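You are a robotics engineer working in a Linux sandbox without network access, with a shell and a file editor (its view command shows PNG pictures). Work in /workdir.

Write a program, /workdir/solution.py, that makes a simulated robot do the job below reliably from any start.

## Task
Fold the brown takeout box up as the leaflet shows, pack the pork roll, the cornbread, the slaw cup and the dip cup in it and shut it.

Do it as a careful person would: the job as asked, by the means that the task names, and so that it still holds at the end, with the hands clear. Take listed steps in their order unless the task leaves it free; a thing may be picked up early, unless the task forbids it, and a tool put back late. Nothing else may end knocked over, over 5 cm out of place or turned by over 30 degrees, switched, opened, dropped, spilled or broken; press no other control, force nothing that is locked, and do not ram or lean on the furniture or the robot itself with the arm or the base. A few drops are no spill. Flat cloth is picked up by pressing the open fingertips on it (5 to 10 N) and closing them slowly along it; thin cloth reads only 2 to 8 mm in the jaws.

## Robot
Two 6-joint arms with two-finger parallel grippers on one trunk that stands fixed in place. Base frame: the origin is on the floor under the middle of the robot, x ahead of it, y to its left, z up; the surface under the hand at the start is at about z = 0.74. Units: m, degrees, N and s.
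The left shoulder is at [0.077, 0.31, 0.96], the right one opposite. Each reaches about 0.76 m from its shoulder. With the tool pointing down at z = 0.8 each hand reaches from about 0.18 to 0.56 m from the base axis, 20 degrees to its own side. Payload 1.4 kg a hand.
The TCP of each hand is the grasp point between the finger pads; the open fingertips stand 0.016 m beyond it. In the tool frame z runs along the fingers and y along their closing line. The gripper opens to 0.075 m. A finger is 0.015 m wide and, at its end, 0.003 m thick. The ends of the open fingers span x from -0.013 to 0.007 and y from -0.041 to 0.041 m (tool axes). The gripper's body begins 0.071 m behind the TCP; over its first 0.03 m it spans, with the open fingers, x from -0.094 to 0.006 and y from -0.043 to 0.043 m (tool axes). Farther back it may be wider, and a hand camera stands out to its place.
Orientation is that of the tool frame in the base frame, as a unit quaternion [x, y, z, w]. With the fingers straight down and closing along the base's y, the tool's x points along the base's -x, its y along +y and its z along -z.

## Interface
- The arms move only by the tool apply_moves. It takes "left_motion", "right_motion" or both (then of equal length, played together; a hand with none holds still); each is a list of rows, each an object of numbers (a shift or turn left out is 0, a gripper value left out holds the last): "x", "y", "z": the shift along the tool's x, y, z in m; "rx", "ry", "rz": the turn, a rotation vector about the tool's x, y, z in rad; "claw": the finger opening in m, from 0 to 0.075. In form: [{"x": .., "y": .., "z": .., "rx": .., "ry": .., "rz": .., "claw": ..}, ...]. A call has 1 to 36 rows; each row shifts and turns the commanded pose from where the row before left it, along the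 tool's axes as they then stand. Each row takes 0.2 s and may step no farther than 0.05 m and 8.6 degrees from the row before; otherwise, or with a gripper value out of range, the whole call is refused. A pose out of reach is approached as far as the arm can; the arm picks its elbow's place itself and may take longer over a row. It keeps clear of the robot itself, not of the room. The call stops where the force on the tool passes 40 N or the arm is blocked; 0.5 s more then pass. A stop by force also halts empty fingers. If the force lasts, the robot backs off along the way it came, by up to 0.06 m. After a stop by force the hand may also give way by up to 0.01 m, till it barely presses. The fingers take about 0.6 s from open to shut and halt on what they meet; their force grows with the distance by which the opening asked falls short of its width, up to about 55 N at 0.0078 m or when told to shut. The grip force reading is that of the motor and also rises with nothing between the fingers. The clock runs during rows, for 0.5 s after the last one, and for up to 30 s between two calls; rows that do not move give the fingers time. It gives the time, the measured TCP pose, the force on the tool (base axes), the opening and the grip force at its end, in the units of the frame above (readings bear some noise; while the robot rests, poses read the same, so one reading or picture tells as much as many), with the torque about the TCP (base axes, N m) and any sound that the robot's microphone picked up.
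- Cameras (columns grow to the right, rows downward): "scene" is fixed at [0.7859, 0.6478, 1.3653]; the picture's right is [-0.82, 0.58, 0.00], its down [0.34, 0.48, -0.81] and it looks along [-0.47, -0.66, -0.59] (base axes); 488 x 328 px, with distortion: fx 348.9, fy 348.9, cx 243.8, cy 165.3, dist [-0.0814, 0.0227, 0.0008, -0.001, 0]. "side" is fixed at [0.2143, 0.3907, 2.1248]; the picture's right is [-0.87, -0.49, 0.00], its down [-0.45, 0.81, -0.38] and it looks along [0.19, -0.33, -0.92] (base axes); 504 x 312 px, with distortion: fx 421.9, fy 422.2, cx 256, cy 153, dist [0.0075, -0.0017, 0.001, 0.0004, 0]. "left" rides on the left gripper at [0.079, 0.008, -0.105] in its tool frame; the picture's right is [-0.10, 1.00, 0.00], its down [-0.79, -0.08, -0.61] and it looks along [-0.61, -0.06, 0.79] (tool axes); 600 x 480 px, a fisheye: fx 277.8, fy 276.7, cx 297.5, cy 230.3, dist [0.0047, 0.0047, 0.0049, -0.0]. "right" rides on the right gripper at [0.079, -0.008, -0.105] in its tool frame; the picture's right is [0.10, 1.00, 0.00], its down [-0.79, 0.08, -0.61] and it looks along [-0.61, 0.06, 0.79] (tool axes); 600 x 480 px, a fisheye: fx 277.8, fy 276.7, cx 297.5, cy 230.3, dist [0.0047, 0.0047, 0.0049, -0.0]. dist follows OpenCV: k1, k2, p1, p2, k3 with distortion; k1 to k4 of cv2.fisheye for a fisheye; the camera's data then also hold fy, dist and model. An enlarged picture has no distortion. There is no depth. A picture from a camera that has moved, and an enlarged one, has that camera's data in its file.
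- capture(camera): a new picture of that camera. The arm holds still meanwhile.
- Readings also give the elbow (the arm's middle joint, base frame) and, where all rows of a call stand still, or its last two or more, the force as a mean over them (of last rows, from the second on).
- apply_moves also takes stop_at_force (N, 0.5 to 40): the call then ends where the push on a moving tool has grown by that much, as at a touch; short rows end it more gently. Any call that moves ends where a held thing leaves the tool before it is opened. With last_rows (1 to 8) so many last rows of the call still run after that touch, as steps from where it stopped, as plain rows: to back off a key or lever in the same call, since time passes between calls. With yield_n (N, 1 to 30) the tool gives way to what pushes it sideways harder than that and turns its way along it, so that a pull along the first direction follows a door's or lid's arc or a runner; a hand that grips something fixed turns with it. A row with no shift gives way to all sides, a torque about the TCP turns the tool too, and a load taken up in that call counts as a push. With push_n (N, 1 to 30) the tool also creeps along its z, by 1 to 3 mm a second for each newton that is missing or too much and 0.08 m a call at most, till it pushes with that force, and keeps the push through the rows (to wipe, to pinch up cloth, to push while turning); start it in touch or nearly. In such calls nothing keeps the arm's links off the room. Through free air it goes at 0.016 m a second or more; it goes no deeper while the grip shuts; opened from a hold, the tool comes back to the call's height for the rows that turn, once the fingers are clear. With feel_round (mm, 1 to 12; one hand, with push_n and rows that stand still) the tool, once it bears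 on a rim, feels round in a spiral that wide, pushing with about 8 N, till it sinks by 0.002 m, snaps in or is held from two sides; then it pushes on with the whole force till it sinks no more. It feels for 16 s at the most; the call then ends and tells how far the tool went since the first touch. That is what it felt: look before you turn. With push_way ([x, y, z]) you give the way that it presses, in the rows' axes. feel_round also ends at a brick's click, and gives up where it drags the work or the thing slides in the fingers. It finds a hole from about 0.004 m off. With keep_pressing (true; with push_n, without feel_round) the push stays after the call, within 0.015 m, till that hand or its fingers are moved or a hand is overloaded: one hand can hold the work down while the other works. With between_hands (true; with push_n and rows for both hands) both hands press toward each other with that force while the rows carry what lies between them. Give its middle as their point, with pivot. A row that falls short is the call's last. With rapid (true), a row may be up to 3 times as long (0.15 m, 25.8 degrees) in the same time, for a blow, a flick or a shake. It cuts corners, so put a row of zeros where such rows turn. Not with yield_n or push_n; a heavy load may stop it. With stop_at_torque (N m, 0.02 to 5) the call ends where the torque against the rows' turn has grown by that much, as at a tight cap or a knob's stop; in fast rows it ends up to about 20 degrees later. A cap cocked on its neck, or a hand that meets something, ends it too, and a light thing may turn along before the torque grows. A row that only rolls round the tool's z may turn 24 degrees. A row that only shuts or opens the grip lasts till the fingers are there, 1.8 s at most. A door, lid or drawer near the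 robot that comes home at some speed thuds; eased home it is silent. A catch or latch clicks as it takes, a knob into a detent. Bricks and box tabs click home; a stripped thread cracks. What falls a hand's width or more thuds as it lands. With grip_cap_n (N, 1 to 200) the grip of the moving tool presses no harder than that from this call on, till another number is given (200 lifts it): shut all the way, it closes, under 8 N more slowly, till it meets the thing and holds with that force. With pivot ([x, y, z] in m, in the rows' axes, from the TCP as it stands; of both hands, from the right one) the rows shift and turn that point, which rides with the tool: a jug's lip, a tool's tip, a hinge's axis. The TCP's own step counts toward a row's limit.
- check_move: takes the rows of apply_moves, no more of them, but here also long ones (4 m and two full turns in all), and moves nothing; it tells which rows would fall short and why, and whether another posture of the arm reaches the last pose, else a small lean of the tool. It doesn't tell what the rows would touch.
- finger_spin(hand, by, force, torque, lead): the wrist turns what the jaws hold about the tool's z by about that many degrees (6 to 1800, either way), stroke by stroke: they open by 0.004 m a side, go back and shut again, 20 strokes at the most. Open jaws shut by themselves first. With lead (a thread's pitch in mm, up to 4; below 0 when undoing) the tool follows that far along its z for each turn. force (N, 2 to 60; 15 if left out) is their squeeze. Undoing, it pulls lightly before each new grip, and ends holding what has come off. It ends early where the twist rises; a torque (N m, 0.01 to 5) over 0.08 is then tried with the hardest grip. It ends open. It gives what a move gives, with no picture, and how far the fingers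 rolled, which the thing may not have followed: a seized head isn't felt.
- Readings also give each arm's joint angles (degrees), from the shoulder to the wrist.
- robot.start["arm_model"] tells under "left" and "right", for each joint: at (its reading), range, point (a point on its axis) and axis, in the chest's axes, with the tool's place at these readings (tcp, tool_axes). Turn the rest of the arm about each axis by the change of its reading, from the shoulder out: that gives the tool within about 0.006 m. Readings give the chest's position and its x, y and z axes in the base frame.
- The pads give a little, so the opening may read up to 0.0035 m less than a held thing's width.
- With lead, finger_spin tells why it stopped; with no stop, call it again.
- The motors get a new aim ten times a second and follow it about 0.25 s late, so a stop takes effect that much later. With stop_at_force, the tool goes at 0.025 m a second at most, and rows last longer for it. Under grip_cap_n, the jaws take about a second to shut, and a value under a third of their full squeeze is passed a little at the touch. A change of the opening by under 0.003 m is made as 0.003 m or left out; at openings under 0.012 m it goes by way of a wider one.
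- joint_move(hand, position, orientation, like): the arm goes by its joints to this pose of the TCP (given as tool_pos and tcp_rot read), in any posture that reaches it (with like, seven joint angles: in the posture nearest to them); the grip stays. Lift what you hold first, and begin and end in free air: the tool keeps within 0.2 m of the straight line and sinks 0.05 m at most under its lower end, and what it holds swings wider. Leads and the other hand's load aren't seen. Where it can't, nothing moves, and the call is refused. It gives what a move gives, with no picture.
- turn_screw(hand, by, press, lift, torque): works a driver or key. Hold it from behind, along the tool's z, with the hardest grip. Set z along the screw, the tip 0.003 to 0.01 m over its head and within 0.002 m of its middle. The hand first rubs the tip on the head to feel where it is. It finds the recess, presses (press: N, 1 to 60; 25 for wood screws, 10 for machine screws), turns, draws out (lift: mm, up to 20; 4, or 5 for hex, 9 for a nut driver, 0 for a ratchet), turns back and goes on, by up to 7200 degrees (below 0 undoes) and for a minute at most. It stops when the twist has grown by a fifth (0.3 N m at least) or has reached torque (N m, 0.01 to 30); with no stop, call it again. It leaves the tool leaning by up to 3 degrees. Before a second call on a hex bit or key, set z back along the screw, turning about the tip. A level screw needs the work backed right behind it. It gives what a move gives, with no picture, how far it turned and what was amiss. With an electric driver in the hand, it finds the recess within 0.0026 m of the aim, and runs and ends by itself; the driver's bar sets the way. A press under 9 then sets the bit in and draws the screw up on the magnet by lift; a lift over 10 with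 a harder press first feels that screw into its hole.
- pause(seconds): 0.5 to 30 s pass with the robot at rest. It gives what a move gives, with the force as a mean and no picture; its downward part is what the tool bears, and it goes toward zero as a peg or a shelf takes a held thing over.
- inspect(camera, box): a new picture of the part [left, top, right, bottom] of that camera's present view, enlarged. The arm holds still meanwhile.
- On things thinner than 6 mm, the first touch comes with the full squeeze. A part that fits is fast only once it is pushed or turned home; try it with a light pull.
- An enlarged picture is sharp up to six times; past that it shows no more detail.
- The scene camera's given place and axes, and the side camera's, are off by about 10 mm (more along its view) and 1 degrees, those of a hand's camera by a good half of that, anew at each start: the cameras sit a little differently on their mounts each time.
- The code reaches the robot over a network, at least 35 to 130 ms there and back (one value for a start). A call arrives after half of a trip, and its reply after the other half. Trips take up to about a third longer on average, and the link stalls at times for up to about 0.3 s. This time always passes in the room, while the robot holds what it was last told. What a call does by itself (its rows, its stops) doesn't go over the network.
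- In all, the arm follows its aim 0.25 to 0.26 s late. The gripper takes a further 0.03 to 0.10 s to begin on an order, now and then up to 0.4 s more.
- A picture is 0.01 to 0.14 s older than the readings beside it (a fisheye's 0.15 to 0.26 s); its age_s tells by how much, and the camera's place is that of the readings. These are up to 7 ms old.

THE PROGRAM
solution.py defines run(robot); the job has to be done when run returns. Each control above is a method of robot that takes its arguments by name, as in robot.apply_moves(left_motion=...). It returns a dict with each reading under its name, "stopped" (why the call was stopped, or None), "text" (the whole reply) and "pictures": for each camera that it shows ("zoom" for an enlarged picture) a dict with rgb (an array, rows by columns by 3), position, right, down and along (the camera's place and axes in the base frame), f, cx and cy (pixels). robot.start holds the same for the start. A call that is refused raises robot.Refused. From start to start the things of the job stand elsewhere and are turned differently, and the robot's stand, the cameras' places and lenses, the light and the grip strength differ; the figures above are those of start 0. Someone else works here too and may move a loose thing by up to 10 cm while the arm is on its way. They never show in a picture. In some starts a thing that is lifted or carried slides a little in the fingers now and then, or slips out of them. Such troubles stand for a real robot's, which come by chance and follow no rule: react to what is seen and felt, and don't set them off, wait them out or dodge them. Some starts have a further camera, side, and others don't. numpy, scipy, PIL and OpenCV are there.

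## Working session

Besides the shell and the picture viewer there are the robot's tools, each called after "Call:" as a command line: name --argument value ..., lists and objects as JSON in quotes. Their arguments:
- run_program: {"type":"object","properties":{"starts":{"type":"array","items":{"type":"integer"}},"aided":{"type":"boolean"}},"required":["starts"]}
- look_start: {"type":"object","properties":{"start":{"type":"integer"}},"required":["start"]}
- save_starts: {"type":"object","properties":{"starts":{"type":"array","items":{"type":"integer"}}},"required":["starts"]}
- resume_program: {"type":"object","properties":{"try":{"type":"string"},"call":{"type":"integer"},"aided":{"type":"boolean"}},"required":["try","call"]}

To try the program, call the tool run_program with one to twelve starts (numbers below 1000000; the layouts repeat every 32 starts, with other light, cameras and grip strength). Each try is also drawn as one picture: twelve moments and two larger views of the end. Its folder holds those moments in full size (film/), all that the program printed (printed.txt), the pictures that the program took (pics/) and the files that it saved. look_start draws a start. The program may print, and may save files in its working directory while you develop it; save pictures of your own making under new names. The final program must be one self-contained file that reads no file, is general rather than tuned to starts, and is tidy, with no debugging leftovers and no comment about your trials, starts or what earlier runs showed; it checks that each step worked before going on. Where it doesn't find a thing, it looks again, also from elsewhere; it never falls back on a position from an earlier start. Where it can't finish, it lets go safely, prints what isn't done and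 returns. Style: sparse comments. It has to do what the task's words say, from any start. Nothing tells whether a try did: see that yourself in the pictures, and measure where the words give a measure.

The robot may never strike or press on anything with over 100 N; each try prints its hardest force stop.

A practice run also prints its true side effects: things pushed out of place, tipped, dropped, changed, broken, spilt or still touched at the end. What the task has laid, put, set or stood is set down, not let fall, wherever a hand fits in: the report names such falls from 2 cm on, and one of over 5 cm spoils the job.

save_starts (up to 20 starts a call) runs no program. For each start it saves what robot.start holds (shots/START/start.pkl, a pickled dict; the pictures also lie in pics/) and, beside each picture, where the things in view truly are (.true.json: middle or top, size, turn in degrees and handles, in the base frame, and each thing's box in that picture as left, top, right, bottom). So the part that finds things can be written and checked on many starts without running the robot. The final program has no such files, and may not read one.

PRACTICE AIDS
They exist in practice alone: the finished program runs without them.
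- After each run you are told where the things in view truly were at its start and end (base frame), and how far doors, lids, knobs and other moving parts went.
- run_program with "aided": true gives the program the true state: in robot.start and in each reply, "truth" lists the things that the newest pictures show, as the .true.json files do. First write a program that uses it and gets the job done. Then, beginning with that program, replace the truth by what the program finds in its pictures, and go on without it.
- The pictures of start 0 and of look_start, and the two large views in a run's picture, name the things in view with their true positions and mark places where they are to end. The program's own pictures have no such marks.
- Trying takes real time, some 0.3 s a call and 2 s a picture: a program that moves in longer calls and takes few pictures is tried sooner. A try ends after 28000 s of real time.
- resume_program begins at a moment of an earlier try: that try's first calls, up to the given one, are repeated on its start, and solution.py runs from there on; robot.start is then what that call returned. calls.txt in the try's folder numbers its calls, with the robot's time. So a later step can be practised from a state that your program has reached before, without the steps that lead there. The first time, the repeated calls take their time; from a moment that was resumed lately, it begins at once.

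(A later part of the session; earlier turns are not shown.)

```bash
cd /workdir; cat dev/plan.py
```

```text
class Failed(Exception):
    pass


def postures(name, tip, tilts=(0, 10, 20, 30, 40, 50), step=20):
    """Tool axes all round, as seen from the shoulder."""
    az = azimuth(tip - shoulder(name))
    grid = np.array([(a, t, r) for t in tilts for a in np.arange(-180, 180, 360 / max(1, round(t * 0.6))) for r in range(-180, 180, step)], float)
    return rz(az + grid[:, 0]) @ ry(-grid[:, 1]) @ rz(grid[:, 2] - grid[:, 0]) @ np.diag([-1.0, 1, -1])


def room(arm, q, box, things, touched=(), width=0.0):
    """Least distance from the arm to the table, the trunk, the things and the card that it isn't to touch."""
    C, r = arm.body(q, width)
    fingers, rest = (C[..., :FINGERS, :], r[:FINGERS]), (C[..., FINGERS:, :], r[FINGERS:])
    return np.min([slab_gap(*fingers, box.slabs(touched) + things), slab_gap(*rest, box.slabs() + things + TRUNK),
                   (C[..., 32:, 2] - r[32:]).min(-1) - TABLE - CARD], 0)


def guarded(arm, q, width=0.0):
    """Room to the trunk as the robot's own guard reckons it from the asked angles."""
    return slab_gap(*coarse(*body(arm.name, q, width)), TRUNK) - 0.006


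def cloud(arm, q, asked, width=0.0):
    """All the room that the arm takes at these joint angles, as one set of balls."""
    parts = [coarse(*arm.body(np.reshape(q, (-1, 6)), width)), coarse(*body(arm.name, np.reshape(asked, (-1, 6)), width))]
    centres = np.concatenate([part[0] for part in parts])
    return centres.reshape(-1, 3), np.tile(parts[0][1], len(centres))


def merit(lee, gap):
    return np.minimum(np.minimum(lee / 14, gap / 0.012), 1)


def rate(arm, moments, things):
    """Merit of each posture along moments of (tips, axes, force, box, panels that may be touched, opening)."""
    lee, angles = 99, []
    for tips, Rs, force, *_ in moments:
        q, left = arm.solve(tips, Rs)
        angles.append((q, loaded(arm.name, q, force)))
        lee = np.minimum(lee, np.minimum(left, slack(angles[-1][1]) + 3))
    gap = np.where(lee > 5, 1.0, -1.0)
    for (q, asked), (*_, box, touched, width) in zip(angles, moments):
        ok = gap > 0.002
        if ok.any():
            gap[ok] = np.min([gap[ok], room(arm, q[ok], box, things, touched, width), guarded(arm, asked[ok], width)], 0)
    return merit(lee, gap)


def route(arm, q0, q1, box, things, other, width):
    """Joint angles along a free way from q0 to q1."""
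    def margin(q):
        return np.min([room(arm, q, box, things, (), width) / 0.025, guarded(arm, q, width) / 0.015, slack(q) / 5,
                       ball_gap(*coarse(*body(arm.name, q, width)), *other) / 0.04, (arm.pose(q)[0][..., 2] - TABLE) / 0.03], 0)

    def along(corners, n):
        f = (np.arange(1, n + 1) / n)[:, None]
        legs = corners[..., :-1, None, :] * (1 - f) + corners[..., 1:, None, :] * f
        return legs.reshape(*corners.shape[:-2], -1, 6)

    def cost(corners):
        return np.abs(np.diff(corners, axis=-2) * [1.6, 1.6, 1.2, 1, 1, 1]).max(-1).sum(-1)

    need = min(1.0, 0.85 * margin(np.array([q0, q1])).min())
    rng = np.random.default_rng(0)
    best = -np.inf, None
    for spread in (0, 8, 16, 30):
        n = 120 if spread else 1
        shift = rng.normal(size=(n, 1, 6)) * [0.7, 0.7, 0.7, 1.5, 1.5, 2] + [0, -0.8, 0, 0.8, 0, 0]
        vias = q0 + (q1 - q0) * np.sort(rng.uniform(size=(n, 2, 1)), 1) + spread * (shift + 0.4 * rng.normal(size=(n, 2, 6)))
        ways = np.concatenate([np.tile(q0, (n, 1, 1)), vias, np.tile(q1, (n, 1, 1))], 1)
        ways = ways[np.argsort(cost(ways))]
        rough = margin(along(ways, 3)).min(-1)
        for i in np.argsort(-np.minimum(rough, need), kind='stable')[:8]:
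            m = margin(along(ways[i], 14)).min()
            if m > best[0]:
                best = m, ways[i]
            if m >= need:
                return along(ways[i], 14)
    if best[0] < min(0.4, need - 0.2):
        raise Failed(f'no free way for the {arm.name} arm')
    return along(best[1], 14)


def thin(arm, way):
    """Poses along the way, one row apart."""
    tips, Rs = fk(arm.name, way)
    turn = np.degrees(np.arccos(np.clip((np.einsum('nij,nij->n', Rs[1:], Rs[:-1]) - 1) / 2, -1, 1)))
    done = np.r_[0, np.cumsum(np.maximum(norm(np.diff(tips, axis=0)) / 0.04, turn / 7.5) + 1e-9)]
    marks = np.linspace(0, done[-1], int(done[-1]) + 2)[1:]
    return list(zip(*arm.pose(np.stack([np.interp(marks, done, j) for j in way.T], 1))))


def finger_edges():
    depth = np.arange(0, 60, 2.0)
    half = np.interp(depth, (0, 28, 68), (2, 6.5, 23.5))
    return np.array([(x, s * h, -d) for d, h in zip(depth, half) for x in (6, -7 - 0.93 * d) for s in (1, -1)]) / 1000


EDGES = finger_edges()


def standoff(slab, P, away, Rs, edges=EDGES):
    """How far from P the shut fingers must stand to just touch the slab."""
    middle, R, half = slab
    Q = np.moveaxis((P[..., None, :] - middle + edges @ np.swapaxes(Rs, -1, -2)) @ R, -1, 0)
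    v = away @ R + 1e-9
    ends = [(-q / k - abs(h / k), -q / k + abs(h / k)) for q, k, h in zip(Q, v, half)]
    enter, leave = np.max([e[0] for e in ends], 0), np.min([e[1] for e in ends], 0)
    return np.where(leave > enter, leave, -0.03).max(-1)


class Touch:
    """One moment of a push on a panel's outer face, with a thrust toward its hinge."""

    def __init__(self, box, name, radius, along, force, thrust=0.0, width=0.0, lead=0.0):
        self.box, self.name, self.radius, self.width, self.thrust, self.lead = box, name, radius, width, thrust, lead
        O, M = box.hinge(name)
        self.P = O + M @ vec(radius, along, 0)
        self.away = unit(vec(*-M[:2, 2], max(-M[2, 2], 0)))
        self.force = M @ vec(-thrust, 0, force)
        self.turn = expm(np.cross(UP, self.away) * np.radians(lead))

    def level(self, Rs):
        return self.P + UP * np.maximum(0, TABLE + 0.0015 + lowest(Rs) - self.P[2])[..., None]

    def tips(self, Rs):
        P = self.level(Rs)
        return P + self.away * standoff(self.box.slab(self.name), P, self.away, Rs)[..., None]

    def flaw(self, Rs, tips):
        """Loss of merit where the fingers bear too near the hinge or far above their tips."""
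        further, P = self.box.bent({self.name: self.box.angles[self.name] + 12}), self.level(Rs)
        d = (tips - P) @ self.away
        if self.lead:
            return 15 * (d - standoff(self.box.slab(self.name), P, self.away, Rs, EDGES[:20])) + 6 * np.abs(d)
        lever = (d - standoff(further.slab(self.name), P, self.away, Rs)) / np.radians(12)
        return 6 * np.abs(d) + (0 if self.thrust else np.maximum(0, 1 - lever / self.radius / 0.7))


class Sweep:
    """Shut fingers carry a panel through its touches."""

    def __init__(self, touches, touched=()):
        self.touches, self.touched = touches, touched or (touches[0].name,)

    def postures(self, hand, middle):
        return postures(hand, middle, (0, 10, 20, 30, 40))

    def options(self, arm, things, count=12):
        """The best unlike postures: merit, axes, the pose to come from and the balls that the arm sweeps."""
        first, middle = self.touches[0], self.touches[len(self.touches) // 2].P
        Rs = self.postures(arm.name, middle)
        Rs = Rs[arm.solve(middle, self.touches[len(self.touches) // 2].turn @ Rs)[1] > 3]
        if not len(Rs):
            return []
        axes = [t.turn @ Rs for t in self.touches]
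        tips = [t.tips(R) for t, R in zip(self.touches, axes)]
        entry = tips[0] + first.away * 0.012 - axes[0][..., 2] * 0.045
        moments = [(entry, axes[0], ZERO, first.box, (), 0), (tips[0] + first.away * 0.012, axes[0], ZERO, first.box, self.touched, 0)]
        moments += [(tip, R, t.force, t.box, self.touched, t.width) for tip, R, t in zip(tips, axes, self.touches)]
        flaws = [t.flaw(R, tip) for tip, R, t in zip(tips, axes, self.touches)]
        score = rate(arm, moments, things) - np.max(flaws[1:], 0) - 0.1 * (1 + Rs[:, 2, 2])
        out = []
        for i in np.argsort(-score):
            if score[i] < 0.2 or len(out) == count:
                break
            if all(np.trace(Rs[i].T @ o[1]) < 2.8 for o in out):
                picks = [moments[k] for k in (0, 2, len(moments) // 2, -3, -1)]
                qs = [arm.joints(m[0][i], m[1][i]) for m in picks]
                out.append((score[i], Rs[i], entry[i], cloud(arm, qs[1::2], [loaded(arm.name, q, m[2]) for q, m in zip(qs, picks)])))
        return out


CHAIN = ('front', 'top', 'inner')


class Straddle(Touch):
    """A touch by the inner one of the open fingers, with the other outside the front wall."""

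    def outward(self, Rs):
        return Rs[..., 1] * np.sign(Rs[..., 1] @ -self.box.R[:, 1])[..., None] * self.width / 2

    def tips(self, Rs):
        return super().tips(Rs) + self.outward(Rs)

    def flaw(self, Rs, tips):
        return 0 * tips[:, 0]


class Saddle(Straddle):
    """The fingers astride the upright front wall, the inner tip that far inside it and below its top."""

    def __init__(self, box, along, inside, below, width, load):
        slope = np.degrees(np.arctan2(below + 0.005, inside - 0.005))
        super().__init__(box.bent({'front': 90, 'top': 80, 'inner': min(100, 10 + slope)}), 'inner', 0.03, along, 0, 0, width)
        O, M = self.box.hinge('front')
        self.P, self.force = O + M @ vec(span('front') - below, along, inside), -UP * load

    def tips(self, Rs):
        return self.P + UP * lowest(Rs)[..., None] + self.outward(Rs)


class Rollover(Sweep):
    """One finger carries the front wall up and the inner wall over; the other closes on the wall from outside."""

    def __init__(self, box, along):
        now = [box.angles[n] for n in CHAIN]
        rising = ((now, 0, 0.3, 1.2), ((3, 42, 4), 0, 0.8, 1.2), ((10, 55, 8), 0, 1.2, 0.8), ((24, 62, 13), 0, 1.8, 0.5), ((42, 64, 16), 0, 2, 0.5),
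                  ((61, 65, 18), 0.03, 2.3, 0.8), ((78, 65, 20), 0.052, 2.5, 1))
        touches = []
        for state, width, force, thrust in rising:
            state = np.maximum(state, now)
            radius = span('inner') - np.interp(sum(state), (20, 40, 70, 100), (0.05, 0.034, 0.023, 0.021))
            touches.append(Straddle(box.bent(dict(zip(CHAIN, state))), 'inner', radius, along, force, thrust, width))
        sinking = ((34, -5, 52, 3), (31, 6, 43, 4), (28, 16, 33, 5), (24, 27, 27, 5), (20, 35, 21, 4))
        touches += [Saddle(box, along, inside / 1000, below / 1000, width / 1000, load) for inside, below, width, load in sinking]
        self.clamp = Saddle(box, along, 0.0085, 0.036, 0.01, 0)
        super().__init__(touches, CHAIN + ('near front ear', 'far front ear'))

    def postures(self, hand, middle):
        yaw, roll, pitch = (a.ravel() for a in np.meshgrid((-8, 0, 8, 172, 180, 188), (-8, 0, 8), np.arange(-40, 41, 8.0)))
        return self.touches[0].box.R @ rx(roll) @ ry(pitch) @ rz(yaw) @ frame(-UP, vec(1, 0, 0))


def pin_options(arm, spots, boxes, things, load, pull):
    """Poses in which shut fingers can hold the card down: merit, tips, axes and balls."""
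    Rs = [postures(arm.name, spot, step=30) for spot in spots]
    tips = np.concatenate([spot + UP * lowest(R)[:, None] for spot, R in zip(spots, Rs)])
    Rs = np.concatenate(Rs)
    force = pull - UP * load
    score = rate(arm, [(tips - Rs[..., 2] * 0.04, Rs, ZERO, boxes[0], (), 0)] + [(tips, Rs, force, b, (), 0) for b in boxes], things)
    tips, Rs, score = tips[score > 0.3], Rs[score > 0.3], score[score > 0.3]
    q = arm.joints(tips, Rs)
    asked = loaded(arm.name, q, force)
    lag = norm(fk(arm.name, asked)[0] - fk(arm.name, q)[0])
    score = score - 2 * lag - 20 * np.maximum(0, lag - 0.08)
    keep = np.argsort(-score)[:900]
    centres, radii = coarse(*body(arm.name, np.stack([q, asked], 1)[keep]))
    return score[keep], tips[keep], Rs[keep], centres, radii


def plan_pair(arms, sweeps, spots, things, load):
    """Plans, the best first, for one hand to sweep while the other holds the card down."""
    plans = []
    touches = sweeps[0].touches
    boxes = [touches[k].box for k in (0, len(touches) // 2, -1)]
    pull = capped(-max((t.force * [1, 1, 0] for t in touches), key=norm), 0.45 * load)
    for arm in arms:
        if plans and max(p[0] for p in plans) > 0.7:
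            break
        options = [(*o, sweep) for sweep in sweeps for o in sweep.options(arm, things)]
        if not options:
            continue
        held, tips, Rs, centres, radii = pin_options(arm.other, spots, boxes, things, load, pull)
        for score, R, entry, balls, sweep in sorted(options, key=lambda o: -o[0])[:16 if len(held) else 0]:
            twist = np.max([np.abs(np.cross(t.P - tips, t.force)[:, 2]) for t in sweep.touches], 0)
            total = np.minimum(held, score) + 0.2 * (held + score - 2) - 0.6 * twist
            top = np.argsort(-total)
            for part in (top[:150], top[150:]):
                if len(part):
                    apart = ball_gap(centres[part], radii, *balls).min(-1)
                    both = total[part] + np.minimum(0, apart / 0.045 - 1) * 1.2
                    i = part[np.argmax(both)]
                    plans.append((both.max(), arm, sweep, R, entry, tips[i], Rs[i], apart[np.argmax(both)], score, held[i]))
                    if apart[np.argmax(both)] > 0.04:
                        break
    return sorted(plans, key=lambda p: -p[0])


WIDE = 0.075


class Bite:
    """One finger stands inside the crease while the other takes the panel from outside and rolls it up about the first."""

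    def __init__(self, box, name, along, pitch, flip, top, behind=0.046):
        O, self.M = box.bent({name: 0}).hinge(name)
        self.box, self.name, self.top, self.length = box, name, top, span(name)
        self.behind = min(behind, WIDE - 0.007 - self.length * cosd(box.angles[name]))
        self.foot = O + self.M @ vec(-self.behind, 0, CARD / 2) + np.multiply.outer(along, self.M[:, 1])
        self.stance = rx(pitch) @ frame(-UP, np.multiply.outer(flip, vec(0, 1, 0)))
        self.corner = np.where(pitch * flip < 0, 0.005, -0.006) * np.minimum(1, np.abs(pitch) / 5)

    def point(self, roll, width, lift=0.0, down=0.0, inward=0.0, share=0.0, twist=0.0):
        R = self.M @ ry(-roll) @ self.stance
        across = self.M @ ry(-roll) @ vec(width / 2 + 0.001, 0, 0)
        corner = R[..., 0] * self.corner[..., None]
        force = self.M @ vec(-inward, 0, -down)
        torque = np.cross(corner + across * (2 * share - 1), force) - self.M[:, 1] * twist
        return self.foot + UP * lift + across - corner, R, force, torque

    def slip(self, arm, roll):
        """How far the inner finger stands from its place."""
        return (arm.pos - self.point(roll, arm.width)[0]) * [1, 1, 0]

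    def width(self, roll, angle):
        return self.behind * cosd(roll) + self.length * max(0, cosd(angle - roll)) + CARD / 2

    def carried(self, roll, start, angle):
        """The panel's angle at this roll if its edge stays where the finger took it."""
        height = self.length * sind(angle - start) + self.behind * (sind(roll) - sind(start))
        return roll + np.degrees(np.arcsin(min(height / self.length, 0.75)))

    def shown(self, roll, width):
        return roll + np.degrees(np.arccos(np.clip((width - self.behind * cosd(roll)) / self.length, 0, 1)))

    def moments(self):
        box, name, angle = self.box, self.name, self.box.angles[self.name]
        poses = [(-2, WIDE, 0.02 + self.length * sind(angle), 0), (-2, WIDE, 0, 12), (0, self.width(0, 90), 0, 12),
                 (self.top / 2, 0.06, 0, 12), (self.top, WIDE, 0, 10), (self.top, self.width(self.top, 130), 0, 12)]
        return [(*self.point(*pose)[:3], box, [name] + [n for n in PANELS if PANELS[n][0] == name], pose[1]) for pose in poses]


def plan_bite(arms, box, name, things, alongs, behind=0.046):
    along, pitch, flip = (a.ravel() for a in np.meshgrid(alongs, np.arange(-40, 41, 8.0), (1, -1)))
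    best = -np.inf, None, None
    for arm in arms:
        for top in (40, 34, 28):
            score = rate(arm, Bite(box, name, along, pitch, flip, top, behind).moments(), things) - np.abs(pitch) / 150 - np.abs(along - np.mean(alongs)) + top / 50 - 0.8
            i = np.argmax(score)
            if score[i] > best[0]:
                best = score[i], arm, Bite(box, name, along[i], pitch[i], flip[i], top, behind), vec(along[i] * 1000, pitch[i], flip[i], top)
    return best


def between(box, goal, share):
    return Box(*(box.c + (goal.c - box.c) * share)[:2], box.yaw + wrap(goal.yaw - box.yaw) * share, box.angles)


def plan_drag(arms, box, goal, spots, things, load):
    """The hand, spot and axes (both in the box's frame) with which the open fingers can drag the card to the goal."""
    yaw, pitch = (a.ravel() for a in np.meshgrid(np.arange(0, 360, 15.0), np.arange(-40, 41, 10.0)))
    stances = rz(yaw) @ ry(pitch) @ frame(-UP, vec(1, 0, 0))
    best = -np.inf, None, None, None
    for arm in arms:
        for spot in spots:
            force = unit(goal.w(spot) - box.w(spot)) * load * 0.55 - UP * load
            moments = []
            for share, lift, f in ((0, 0.05, ZERO), (0, 0, force), (0.5, 0, force), (1, 0, force), (1, 0.05, ZERO)):
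                b = between(box, goal, share)
                moments.append((b.w(spot) + UP * (lift + lowest(b.R @ stances))[:, None], b.R @ stances, f, b, (), WIDE))
            score = rate(arm, moments, things) - np.abs(pitch) / 200 - norm(spot[:2] - vec(0, 0.05))
            i = np.argmax(score)
            if score[i] > best[0]:
                best = score[i], arm, spot, stances[i]
    return best
```

```bash
cd /workdir; cat dev/do.py dev/dbg.py
```

```text
class Hands:
    def __init__(self, robot, arms, box, things):
        self.robot, self.arms, self.box, self.things = robot, arms, box, things

    def balls(self, arm):
        return cloud(arm, arm.joints(*arm.goal), ik(arm.name, *arm.cmd)[0], arm.claw)

    def way_to(self, arm, tip, R, width=0.0, other=None):
        q0, q1 = arm.joints(*arm.goal), arm.joints(tip, R)
        return thin(arm, np.r_[[q0], route(arm, q0, q1, self.box, self.things, other or self.balls(arm.other), width)])

    def travel(self, arm, tip, R, claw=0.0, way=None):
        way = way or self.way_to(arm, tip, R, max(claw, arm.claw))
        arm.bias *= 0
        if not arm.path(way, claw=claw, step=0.048, turn=8.4):
            arm.goal = arm.true(arm.raw)
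            raise Failed(f'the {arm.name} arm was held up')

    def park(self, arm):
        self.travel(arm, vec(0.27, 0.44 * SIDE[arm.name], 0.94), frame(lean(0, 12), hor(180)), arm.claw)

    def pin(self, arm, tip, R, load, way=None):
        self.travel(arm, tip - R[:, 2] * 0.04, R, way=way)
        arm.go(tip + UP * 0.006)
        arm.settle(2)
        arm.load = load
        arm.path([(tip - UP * 0.002, R, ZERO, ZERO, None, 2), (tip, R, -UP * 4), (tip, R, -UP * load)], step=0.02)
        self.anchor, self.counter = arm.pos, np.zeros(3)

    def unpin(self, arm):
        tip, R = arm.goal
        tip = tip + (arm.pos - self.anchor) * [1, 1, 0]
        arm.path([(tip, R, -UP * 3), (tip + UP * 0.008, R), (tip - R[:, 2] * 0.04, R)], step=0.02)

    def braced(self, arm, holder, way, **kw):
        """Moves one hand while the other meets its push; returns how far the held card has slid."""
        self.counter = capped(self.counter - (holder.pos - self.anchor) * [40, 40, 0], 1.5)
        pulls = [self.counter - (point[2] if len(point) > 2 else ZERO) * [1, 1, 0] for point in way]
        hold = [(*holder.goal, capped(pull, 0.45 * holder.load) - UP * holder.load) for pull in pulls]
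        together(arm, way, holder, hold, step=0.02, **kw)
        for _ in range(3):
            if 'left the tool' in (arm.last['stopped'] or ''):
                together(arm, way[-1:], holder, hold[-1:], step=0.02, **kw)
        if arm.short:
            raise Failed(f'the {arm.name} arm was held up')
        return (holder.pos - self.anchor) * [1, 1, 0]

    def say(self, arm, t, tip, slid):
        log('  ', t.name, ' '.join('%.0f' % t.box.angles[n] for n in (CHAIN if t.name == 'inner' else [t.name])), 'err', (arm.pos - tip - slid) @ t.box.R * 1000, 'push', arm.push @ t.box.R, 'pin', (slid @ t.box.R * 1000)[:2], tstr(arm.last))

    def stroke(self, arm, holder, R, touches, again=2):
        first = touches[0]
        tips = [t.tips(t.turn @ R) for t in touches]
        arm.go(tips[0] + first.away * 0.012)
        arm.settle(2)
        slid, drift, found = ZERO, ZERO, ZERO
        if first.thrust:
            slid = self.braced(arm, holder, [(tips[0] - first.away * 0.004, R, ZERO, ZERO, None, 3), (tips[0], R, -first.away * first.thrust, ZERO, None, 3)])
            self.say(arm, first, tips[0], slid)
            found = first.away * np.clip((arm.pos - slid - tips[0]) @ first.away, -0.008, 0.008)
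        for tip, t in list(zip(tips, touches))[1:] + [(tips[-1], touches[-1])] * again:
            slid = self.braced(arm, holder, [(tip + slid + found + drift, t.turn @ R, t.force, ZERO, t.width, 2)], grip_cap_n=30)
            self.say(arm, t, tip, slid)
            error = tip + slid + found - arm.pos
            drift = np.clip(drift + 0.7 * error, -0.025, 0.025)
            if t is touches[-1] and abs(error @ t.away) < 0.002:
                break
        return [tip + slid + found for tip in tips]

    def crease(self, arm, holder, touch, R):
        """Bears on a folded wall till it has sunk far enough to stay upright afterwards."""
        hinge, M = self.box.bent({touch.name: 0}).hinge(touch.name)

        def polar():
            out, along, up = (arm.pos - hinge) @ M
            return np.hypot(out, up), np.degrees(np.arctan2(up, out)), along

        radius, _, along = polar()
        radius = 0.044
        sunk, pull, first = 0.0, 0.0, None
        for step in range(11):
            r, angle, now = polar()
            pull += 80 * (radius - r)
            axes = M @ ry(-142 - sunk)
            force = axes[:, 2] * norm(touch.force) * min(1, 0.35 * (step + 1))
            force = force * arm.bearable((arm.pos, R, force, ZERO)) + axes[:, 0] * np.clip(pull + 200 * (radius - r), -4, 5)
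            self.braced(arm, holder, [(arm.pos + M[:, 1] * (along - now), R, force, ZERO, None, 3)])
            if step >= 2:
                first = first or polar()[1]
                sunk = max(0, polar()[1] - first)
            log('   crease r %.1f a %.1f sunk %.1f' % (polar()[0] * 1000, polar()[1], sunk), force @ axes, tstr(arm.last))
            if sunk > 13:
                break

    def pair(self, sweeps, spots, load, hands):
        t0 = time.time()
        for total, arm, sweep, R, entry, spot, grip, *info in plan_pair([self.arms[h] for h in hands], sweeps, spots, self.things, load)[:6]:
            holder = arm.other
            q = holder.joints(spot, grip)
            try:
                ways = self.way_to(holder, spot - grip[:, 2] * 0.04, grip), self.way_to(arm, entry, sweep.touches[0].turn @ R, other=cloud(holder, q, [q, loaded(holder.name, q, -UP * load)]))
                break
            except Failed as e:
                log(e)
        else:
            raise Failed('no way to reach it with both hands')
        B = self.box
        log('plan %.2f' % total, arm.name, sweep.touches[0].name, np.round(np.array(info) * [1000, 100, 100]), 'z', R[:, 2] @ B.R, 'x', R[:, 0] @ B.R, 'pin', B.b(spot)[:2] * 1000, grip[:, 2] @ B.R, 't %.0f' % (time.time() - t0))
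        assert total > 0.1
        self.pin(holder, spot, grip, load, ways[0])
        self.travel(arm, entry, sweep.touches[0].turn @ R, way=ways[1])
        return arm, holder, sweep, R

    def fold(self, sweeps, spots, load=10, hold=0, hands=('right', 'left')):
        arm, holder, sweep, R = self.pair(sweeps, spots, load, hands)
        touches = [t for t in sweep.touches if norm(t.force) < 8]
        tips = self.stroke(arm, holder, R, touches)
        for t in sweep.touches[len(touches):]:
            self.crease(arm, holder, t, R)
        if hold:
            self.robot.pause(seconds=hold)
        name = touches[0].name
        log('held', tstr(self.robot.pause(seconds=0.5)))
        rest = 0.5 * sweep.touches[-1].box.angles[name]
        way = [(tip, t.turn @ R) for tip, t in zip(tips, touches) if t.box.angles[name] > rest - 18][::-1]
        self.braced(arm, holder, way + [(way[-1][0] - way[-1][1][:, 2] * 0.05, way[-1][1])])
        self.T.take(arm.last)
        self.box.angles[name] = rest + 8
        self.park(arm)
        self.unpin(holder)
        self.park(holder)
        self.T.look()

    def roll_front(self, hands=('left', 'right')):
        box = self.box
        spots = [box.w(x, y, CARD) for x in (-0.05, 0, 0.05) for y in (0.02, 0.06, 0.12)]
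        arm, holder, sweep, R = self.pair([Rollover(box, along) for along in (-0.02, 0, 0.02)], spots, 10, hands)
        tips = self.stroke(arm, holder, R, sweep.touches, again=0)
        tip = sweep.clamp.tips(R) + tips[-1] - sweep.touches[-1].tips(R)
        self.robot.capture(camera=arm.name)
        self.braced(arm, holder, [(tip, R, ZERO, ZERO, 0.0, 6)], grip_cap_n=30)
        log('clamp', arm.width, (arm.pos - tip) @ box.R * 1000, tstr(arm.last))
        self.robot.capture(camera=arm.name); self.robot.capture(camera=holder.name)
        self.braced(arm, holder, [(tip, R, -UP * 8, ZERO, None, 6)], grip_cap_n=30)
        log('down', arm.width, (arm.pos - tip) @ box.R * 1000, tstr(arm.last))
        return arm, holder, tip, R

    def drag(self, goal, spots, load=10):
        box = self.box
        score, arm, spot, stance = plan_drag(self.arms.values(), box, goal, spots, self.things, load)
        log('DRAG', arm.name, '%.2f' % score, spot * 1000, stance[:, 2], stance[:, 0])
        if score < 0:
            raise Failed('no way to slide the box')
        R = box.R @ stance
        tip = box.w(spot) + UP * lowest(R)
        self.travel(arm, tip + UP * 0.05, R, WIDE)
        arm.go(tip + UP * 0.006)
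        arm.settle(2)
        arm.path([(tip - UP * 0.002, R, ZERO, ZERO, None, 2), (tip, R, -UP * load, ZERO, None, 2)])
        p, Q = arm.true(arm.raw)
        held = box.b(p), box.R.T @ Q

        def carried():
            p, Q = arm.true(arm.raw)
            yaw = azimuth((Q @ held[1].T)[:, 0])
            return Box(*(p - rz(yaw) @ held[0])[:2], yaw, box.angles)

        extra = np.zeros(3)
        for _ in range(5):
            now = carried()
            shift, turn = goal.w(spot) - now.w(spot), wrap(goal.yaw - now.yaw)
            log('   left', shift * 1000, '%.1f' % turn, 'push', arm.push, tstr(arm.last))
            if norm(shift) < 0.004 and abs(turn) < 1.5:
                break
            force = (unit(shift) * 0.5 * min(1, norm(shift) / 0.01) - UP) * load + extra
            torque = UP * np.clip(turn / 20, -0.2, 0.2)
            steps = [between(now, goal, share) for share in np.linspace(0, 1, 2 + int(norm(shift) / 0.03 + abs(turn) / 8))]
            arm.path([(b.w(spot) + UP * lowest(R), b.R @ stance, force, torque) for b in steps], step=0.02, turn=5)
            extra = np.clip(extra + (goal.w(spot) - carried().w(spot)) * 100, -3, 3)
        now = carried()
        box.set(*now.c[:2], now.yaw)
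        tip, R = box.w(spot) + UP * lowest(R), box.R @ stance
        arm.path([(tip, R, -UP * load, ZERO, None, 2), (tip, R, -UP * 2), (tip + UP * 0.01, R), (tip + UP * 0.05, R)], step=0.02)
        log('   box', box.c[:2] * 1000, '%.1f' % box.yaw, 'off', self.T.off * [1000, 1000, 1], tstr(arm.last))
        return arm

    def land(self, arm, bite, roll, share):
        self.travel(arm, *bite.point(roll, WIDE, 0.02 + bite.length * sind(bite.box.angles[bite.name]))[:2], claw=WIDE)
        arm.go(*bite.point(roll, WIDE, 0.007)[:2])
        arm.settle()
        arm.path([bite.point(roll, WIDE, -0.001)[:2] + (ZERO, ZERO, None, 2), bite.point(roll, WIDE, 0, 9, 0, share) + (None, 2)])
        st('press', bite, arm)

    def let_go(self, arm, bite, roll):
        bite.foot = bite.foot + 0.7 * bite.slip(arm, roll)
        arm.path([bite.point(roll, arm.width, 0, 8), bite.point(roll, WIDE, 0, 5) + (WIDE, 3), bite.point(roll * 0.7, WIDE, 0.008)[:2], bite.point(0, WIDE, 0.07)[:2]], grip_cap_n=200)

    def nip(self, arm, bite, level):
        """Takes the panel between its edge and the crease and rolls it up; tells how that went."""
        angle, top = bite.box.angles[bite.name], bite.top
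        roll, share = (level, 0.4) if angle < 7 else (min(2, level + angle / 8), 0)
        self.land(arm, bite, roll, share)
        width = bite.length * cosd(angle) + 0.005
        bite.foot = bite.foot + bite.M[:, 0] * (bite.behind - 0.005)
        arm.path([bite.point(roll, width, 0, 9, 0, share) + (width, 3)], hold=1, grip_cap_n=200)
        grip = arm.last[arm.name + '_finger_force']
        st('close %.0f' % grip, bite, arm)
        if grip < 2.5:
            result = 'low' if bite.slip(arm, roll) @ bite.M[:, 0] > 0.002 else 'high'
            self.let_go(arm, bite, roll)
            return result
        bite.foot = bite.foot + 0.7 * bite.slip(arm, roll)
        way = [bite.point(roll, width, 0, 22, 1, share) + (None, 2), bite.point(roll + 0.5, width, 0, 22, 1) + (width - 0.0035, 2)]
        way += [bite.point(r, width - 0.002, 0, 22 - r / 6, 1 - r / 20, 0, 0.2) for r in np.linspace(4, top, 7)]
        arm.path(way, hold=2)
        grip = arm.last[arm.name + '_finger_force']
        st('top %.0f' % grip, bite, arm)
        self.let_go(arm, bite, top)
        return 'lifted' if grip > 1.5 else 'slipped'

    def lift(self, name, alongs, goal=13, hands=('right', 'left'), watch=None):
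        level = -2.0
        for attempt in range(6):
            angle = sum(self.box.angles[n] for n in watch or [name])
            if angle >= goal:
                break
            score, arm, bite, info = plan_bite([self.arms[h] for h in hands], self.box, name, self.things, alongs, 0.009 if name == 'top' else 0.011)
            log('NIP', name, '%.0f' % angle, arm.name, '%.2f' % score, info, 'level %.1f' % level)
            assert score > 0.2
            hands = (arm.name,)
            result = self.nip(arm, bite, level)
            level += {'high': -0.9, 'low': 0.9, 'slipped': -0.4}.get(result, 0)
            log(result, self.T.take(arm.last))
            self.T.look(arm.name)
        self.park(arm)


def wall_sweep(box, name, along, press=16):
    start, length = box.angles[name], span(name)
    angles = np.linspace(start, 136, max(4, int((136 - start) / 14)))
    touches = [Touch(box.bent({name: a}), name, length - np.interp(a, (15, 25, 45, 100, 125), (0.05, 0.032, 0.019, 0.015, 0.01)), along,
                     np.interp(a - start, (0, 15, 100), (0.5, 1.2, 2.5)), np.interp(a, (30, 65), (3, 0))) for a in angles]
    return Sweep(touches + [Touch(box.bent({name: 146}), name, length - 0.01, along, press)])


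def back_sweep(box, name, along):
    return Sweep([Touch(box.bent({name: a}), name, 0.04, along, f) for a, f in ((box.angles[name], 0), (86, 1), (91, 1.5), (96, 2))])


def ear_sweep(box, name, lead, top=150):
    side = np.sign(box.hinge(name)[1][2, 1])
    angles = np.linspace(box.angles[name], top, 8)
    return Sweep([Touch(box.bent({name: a}), name, 0.044, -side * 0.012, np.interp(a - angles[0], (0, 30, 150), (0, 0.5, 0.8)), lead=lead) for a in angles])


def foods(r):
    return [(np.array(t['centre']), rz(t['yaw']), np.array(t['size']) / 2) for t in r['truth'] if t['name'] in ('pork roll', 'cornbread', 'slaw cup', 'dip cup')]


def resume(robot, path, off=None):
    L, R, B = load_state(robot, path)
    if off is None:
        things, off = load_state.extra
    else:
        things, off = foods(robot.start), [B.c[0] - off[0], B.c[1] - off[1], B.yaw - off[2]]
    H = Hands(robot, {'left': L, 'right': R}, B, things)
    H.T = Track(robot, B, off)
    return H, L, R, B


def keep(H, name):
    save_state(H.arms.values(), H.box, name, (H.things, H.T.off))
import pickle
np.set_printoptions(suppress=True,linewidth=200,precision=1)
LOG=open('log.txt','w')
def log(*a): print(*a,file=LOG,flush=True)
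def notes(r): return ' | '.join(l for l in r['text'].split('\n') if not l.startswith(('t:','left_','right_','left joints','right joints','chest','stops so far')))[:260]
SHORT={'back wall':'bw','right back ear':'rbe','right side':'rs','left back ear':'lbe','lid':'lid','left side':'ls','right lid wing':'rw','front wall':'fw','left lid wing':'lw','right front ear':'rfe','wall top':'top','inner wall':'iw','left front ear':'lfe','lid flap':'flap'}
HIDE=set()
def truth(r):
    o={}
    for t in r.get('truth',[]):
        if t['name']=='brown takeout box': o['box']=t
        elif 'now' in t: o[SHORT[t['name'][18:]]]=t['now']
    return o
def tstr(r):
    o=truth(r); b=o.pop('box',None)
    return (f"[{b['centre'][0]*1000:.0f} {b['centre'][1]*1000:.0f} {b['yaw']:.0f}{' t%d'%b['tilt'] if b['tilt'] else ''}] " if b else '')+' '.join(f'{k}={v:.0f}' for k,v in sorted(o.items()) if abs(v)>1.6 and k not in HIDE)
def save_state(arms,box,name,extra=None):
    pickle.dump(dict(arms={a.name:{k:v for k,v in a.__dict__.items() if k not in('robot','last','other')} for a in arms},box=(*box.c[:2],box.yaw,box.angles),extra=extra,v=2),open(name+'.pkl','wb'))
def load_state(robot,f):
    d=pickle.load(open(f,'rb')); arms=[]
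    for n in ('left','right'):
        a=Arm.__new__(Arm); a.__dict__.update(d['arms'][n]); a.robot=robot; a.last=robot.start; a.__dict__.setdefault('bias',np.zeros(6)); a.__dict__.setdefault('goal',a.aim); arms.append(a)
        if 'v' not in d: a.cal[18]-=0.0055
    load_state.extra=d['extra']; arms[0].other,arms[1].other=arms[1],arms[0]
    return arms[0],arms[1],Box(*d['box'])
def show(tag,a,B):
    rec(a); p,R=a.true(a.raw); W=a.push
    f=lambda v,k=1,d=0:'('+' '.join(f'{x*k:.{d}f}' for x in v)+')'
    log(tag,'tip',f(B.b(p),1000,1),'err',f((p-a.goal[0])@B.R,1000),f(np.degrees(logm(R@a.goal[1].T))@B.R),'push',f(W@B.R,1,1),'|F|',round(np.linalg.norm(a.force)),'w',round(a.width*1000,1),a.last.get(a.name+'_finger_force'),tstr(a.last))
REC=[]
def rec(a):
    r=a.last; n=a.name
    REC.append((n,a.cmd,a.raw,r[n+'_wrist_force'],r[n+'_wrist_torque'],r.get(n+'_joint angles')))
    pickle.dump(REC,open('rec.pkl','wb'))

LONG={'bw':'back','rbe':'near back ear','rs':'near','lbe':'far back ear','lid':'lid','ls':'far','rw':'near wing','fw':'front','lw':'far wing','rfe':'near front ear','top':'top','iw':'inner','lfe':'far front ear','flap':'flap'}
class Track:
    def __init__(s,robot,B,off): s.robot,s.B,s.off=robot,B,np.array(off)
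    def take(s,r):
        t=truth(r); b=t.pop('box',None)
        if b: s.B.set(b['centre'][0]+s.off[0],b['centre'][1]+s.off[1],b['yaw']+s.off[2])
        s.B.angles.update({LONG[k]:v for k,v in t.items()}); return tstr(r)
    def look(s,cam='side'):
        r=s.robot.capture(camera=cam); log('LOOK',s.take(r))
def st(tag,p,a):
    c,Q=a.true(a.raw); w=a.width; s=np.sign(Q[:,1]@p.M[:,0]); d=Q[:,1]*s*(w/2+0.001)
    O=p.foot+p.M@vec(p.behind,0,-0.003); c=c+Q[:,0]*(0.005 if Q[2,0]<0 else -0.006)
    f=lambda v:'(%.1f %.1f %.1f)'%tuple((v-O)@p.M*1000)
    log('  ',tag,'A',f(c-d),'B',f(c+d),'phi %.1f'%np.degrees(np.arcsin(unit(d)[2])),'w %.1f'%(w*1e3),'F',(a.force@p.M).round(0),tone(a.last,p.name))

def tone(r,name):
    o=truth(r); b=o.pop('box',None); k=[k for k,v in LONG.items() if v==name][0]
    return (f"[{b['centre'][0]*1000:.0f} {b['centre'][1]*1000:.0f} {b['yaw']:.0f}] " if b else '')+(f'{o[k]:.0f}' if k in o else '?')+(' iw %s fw %s'%(o.get('iw'),o.get('fw')) if name=='top' else '')
```

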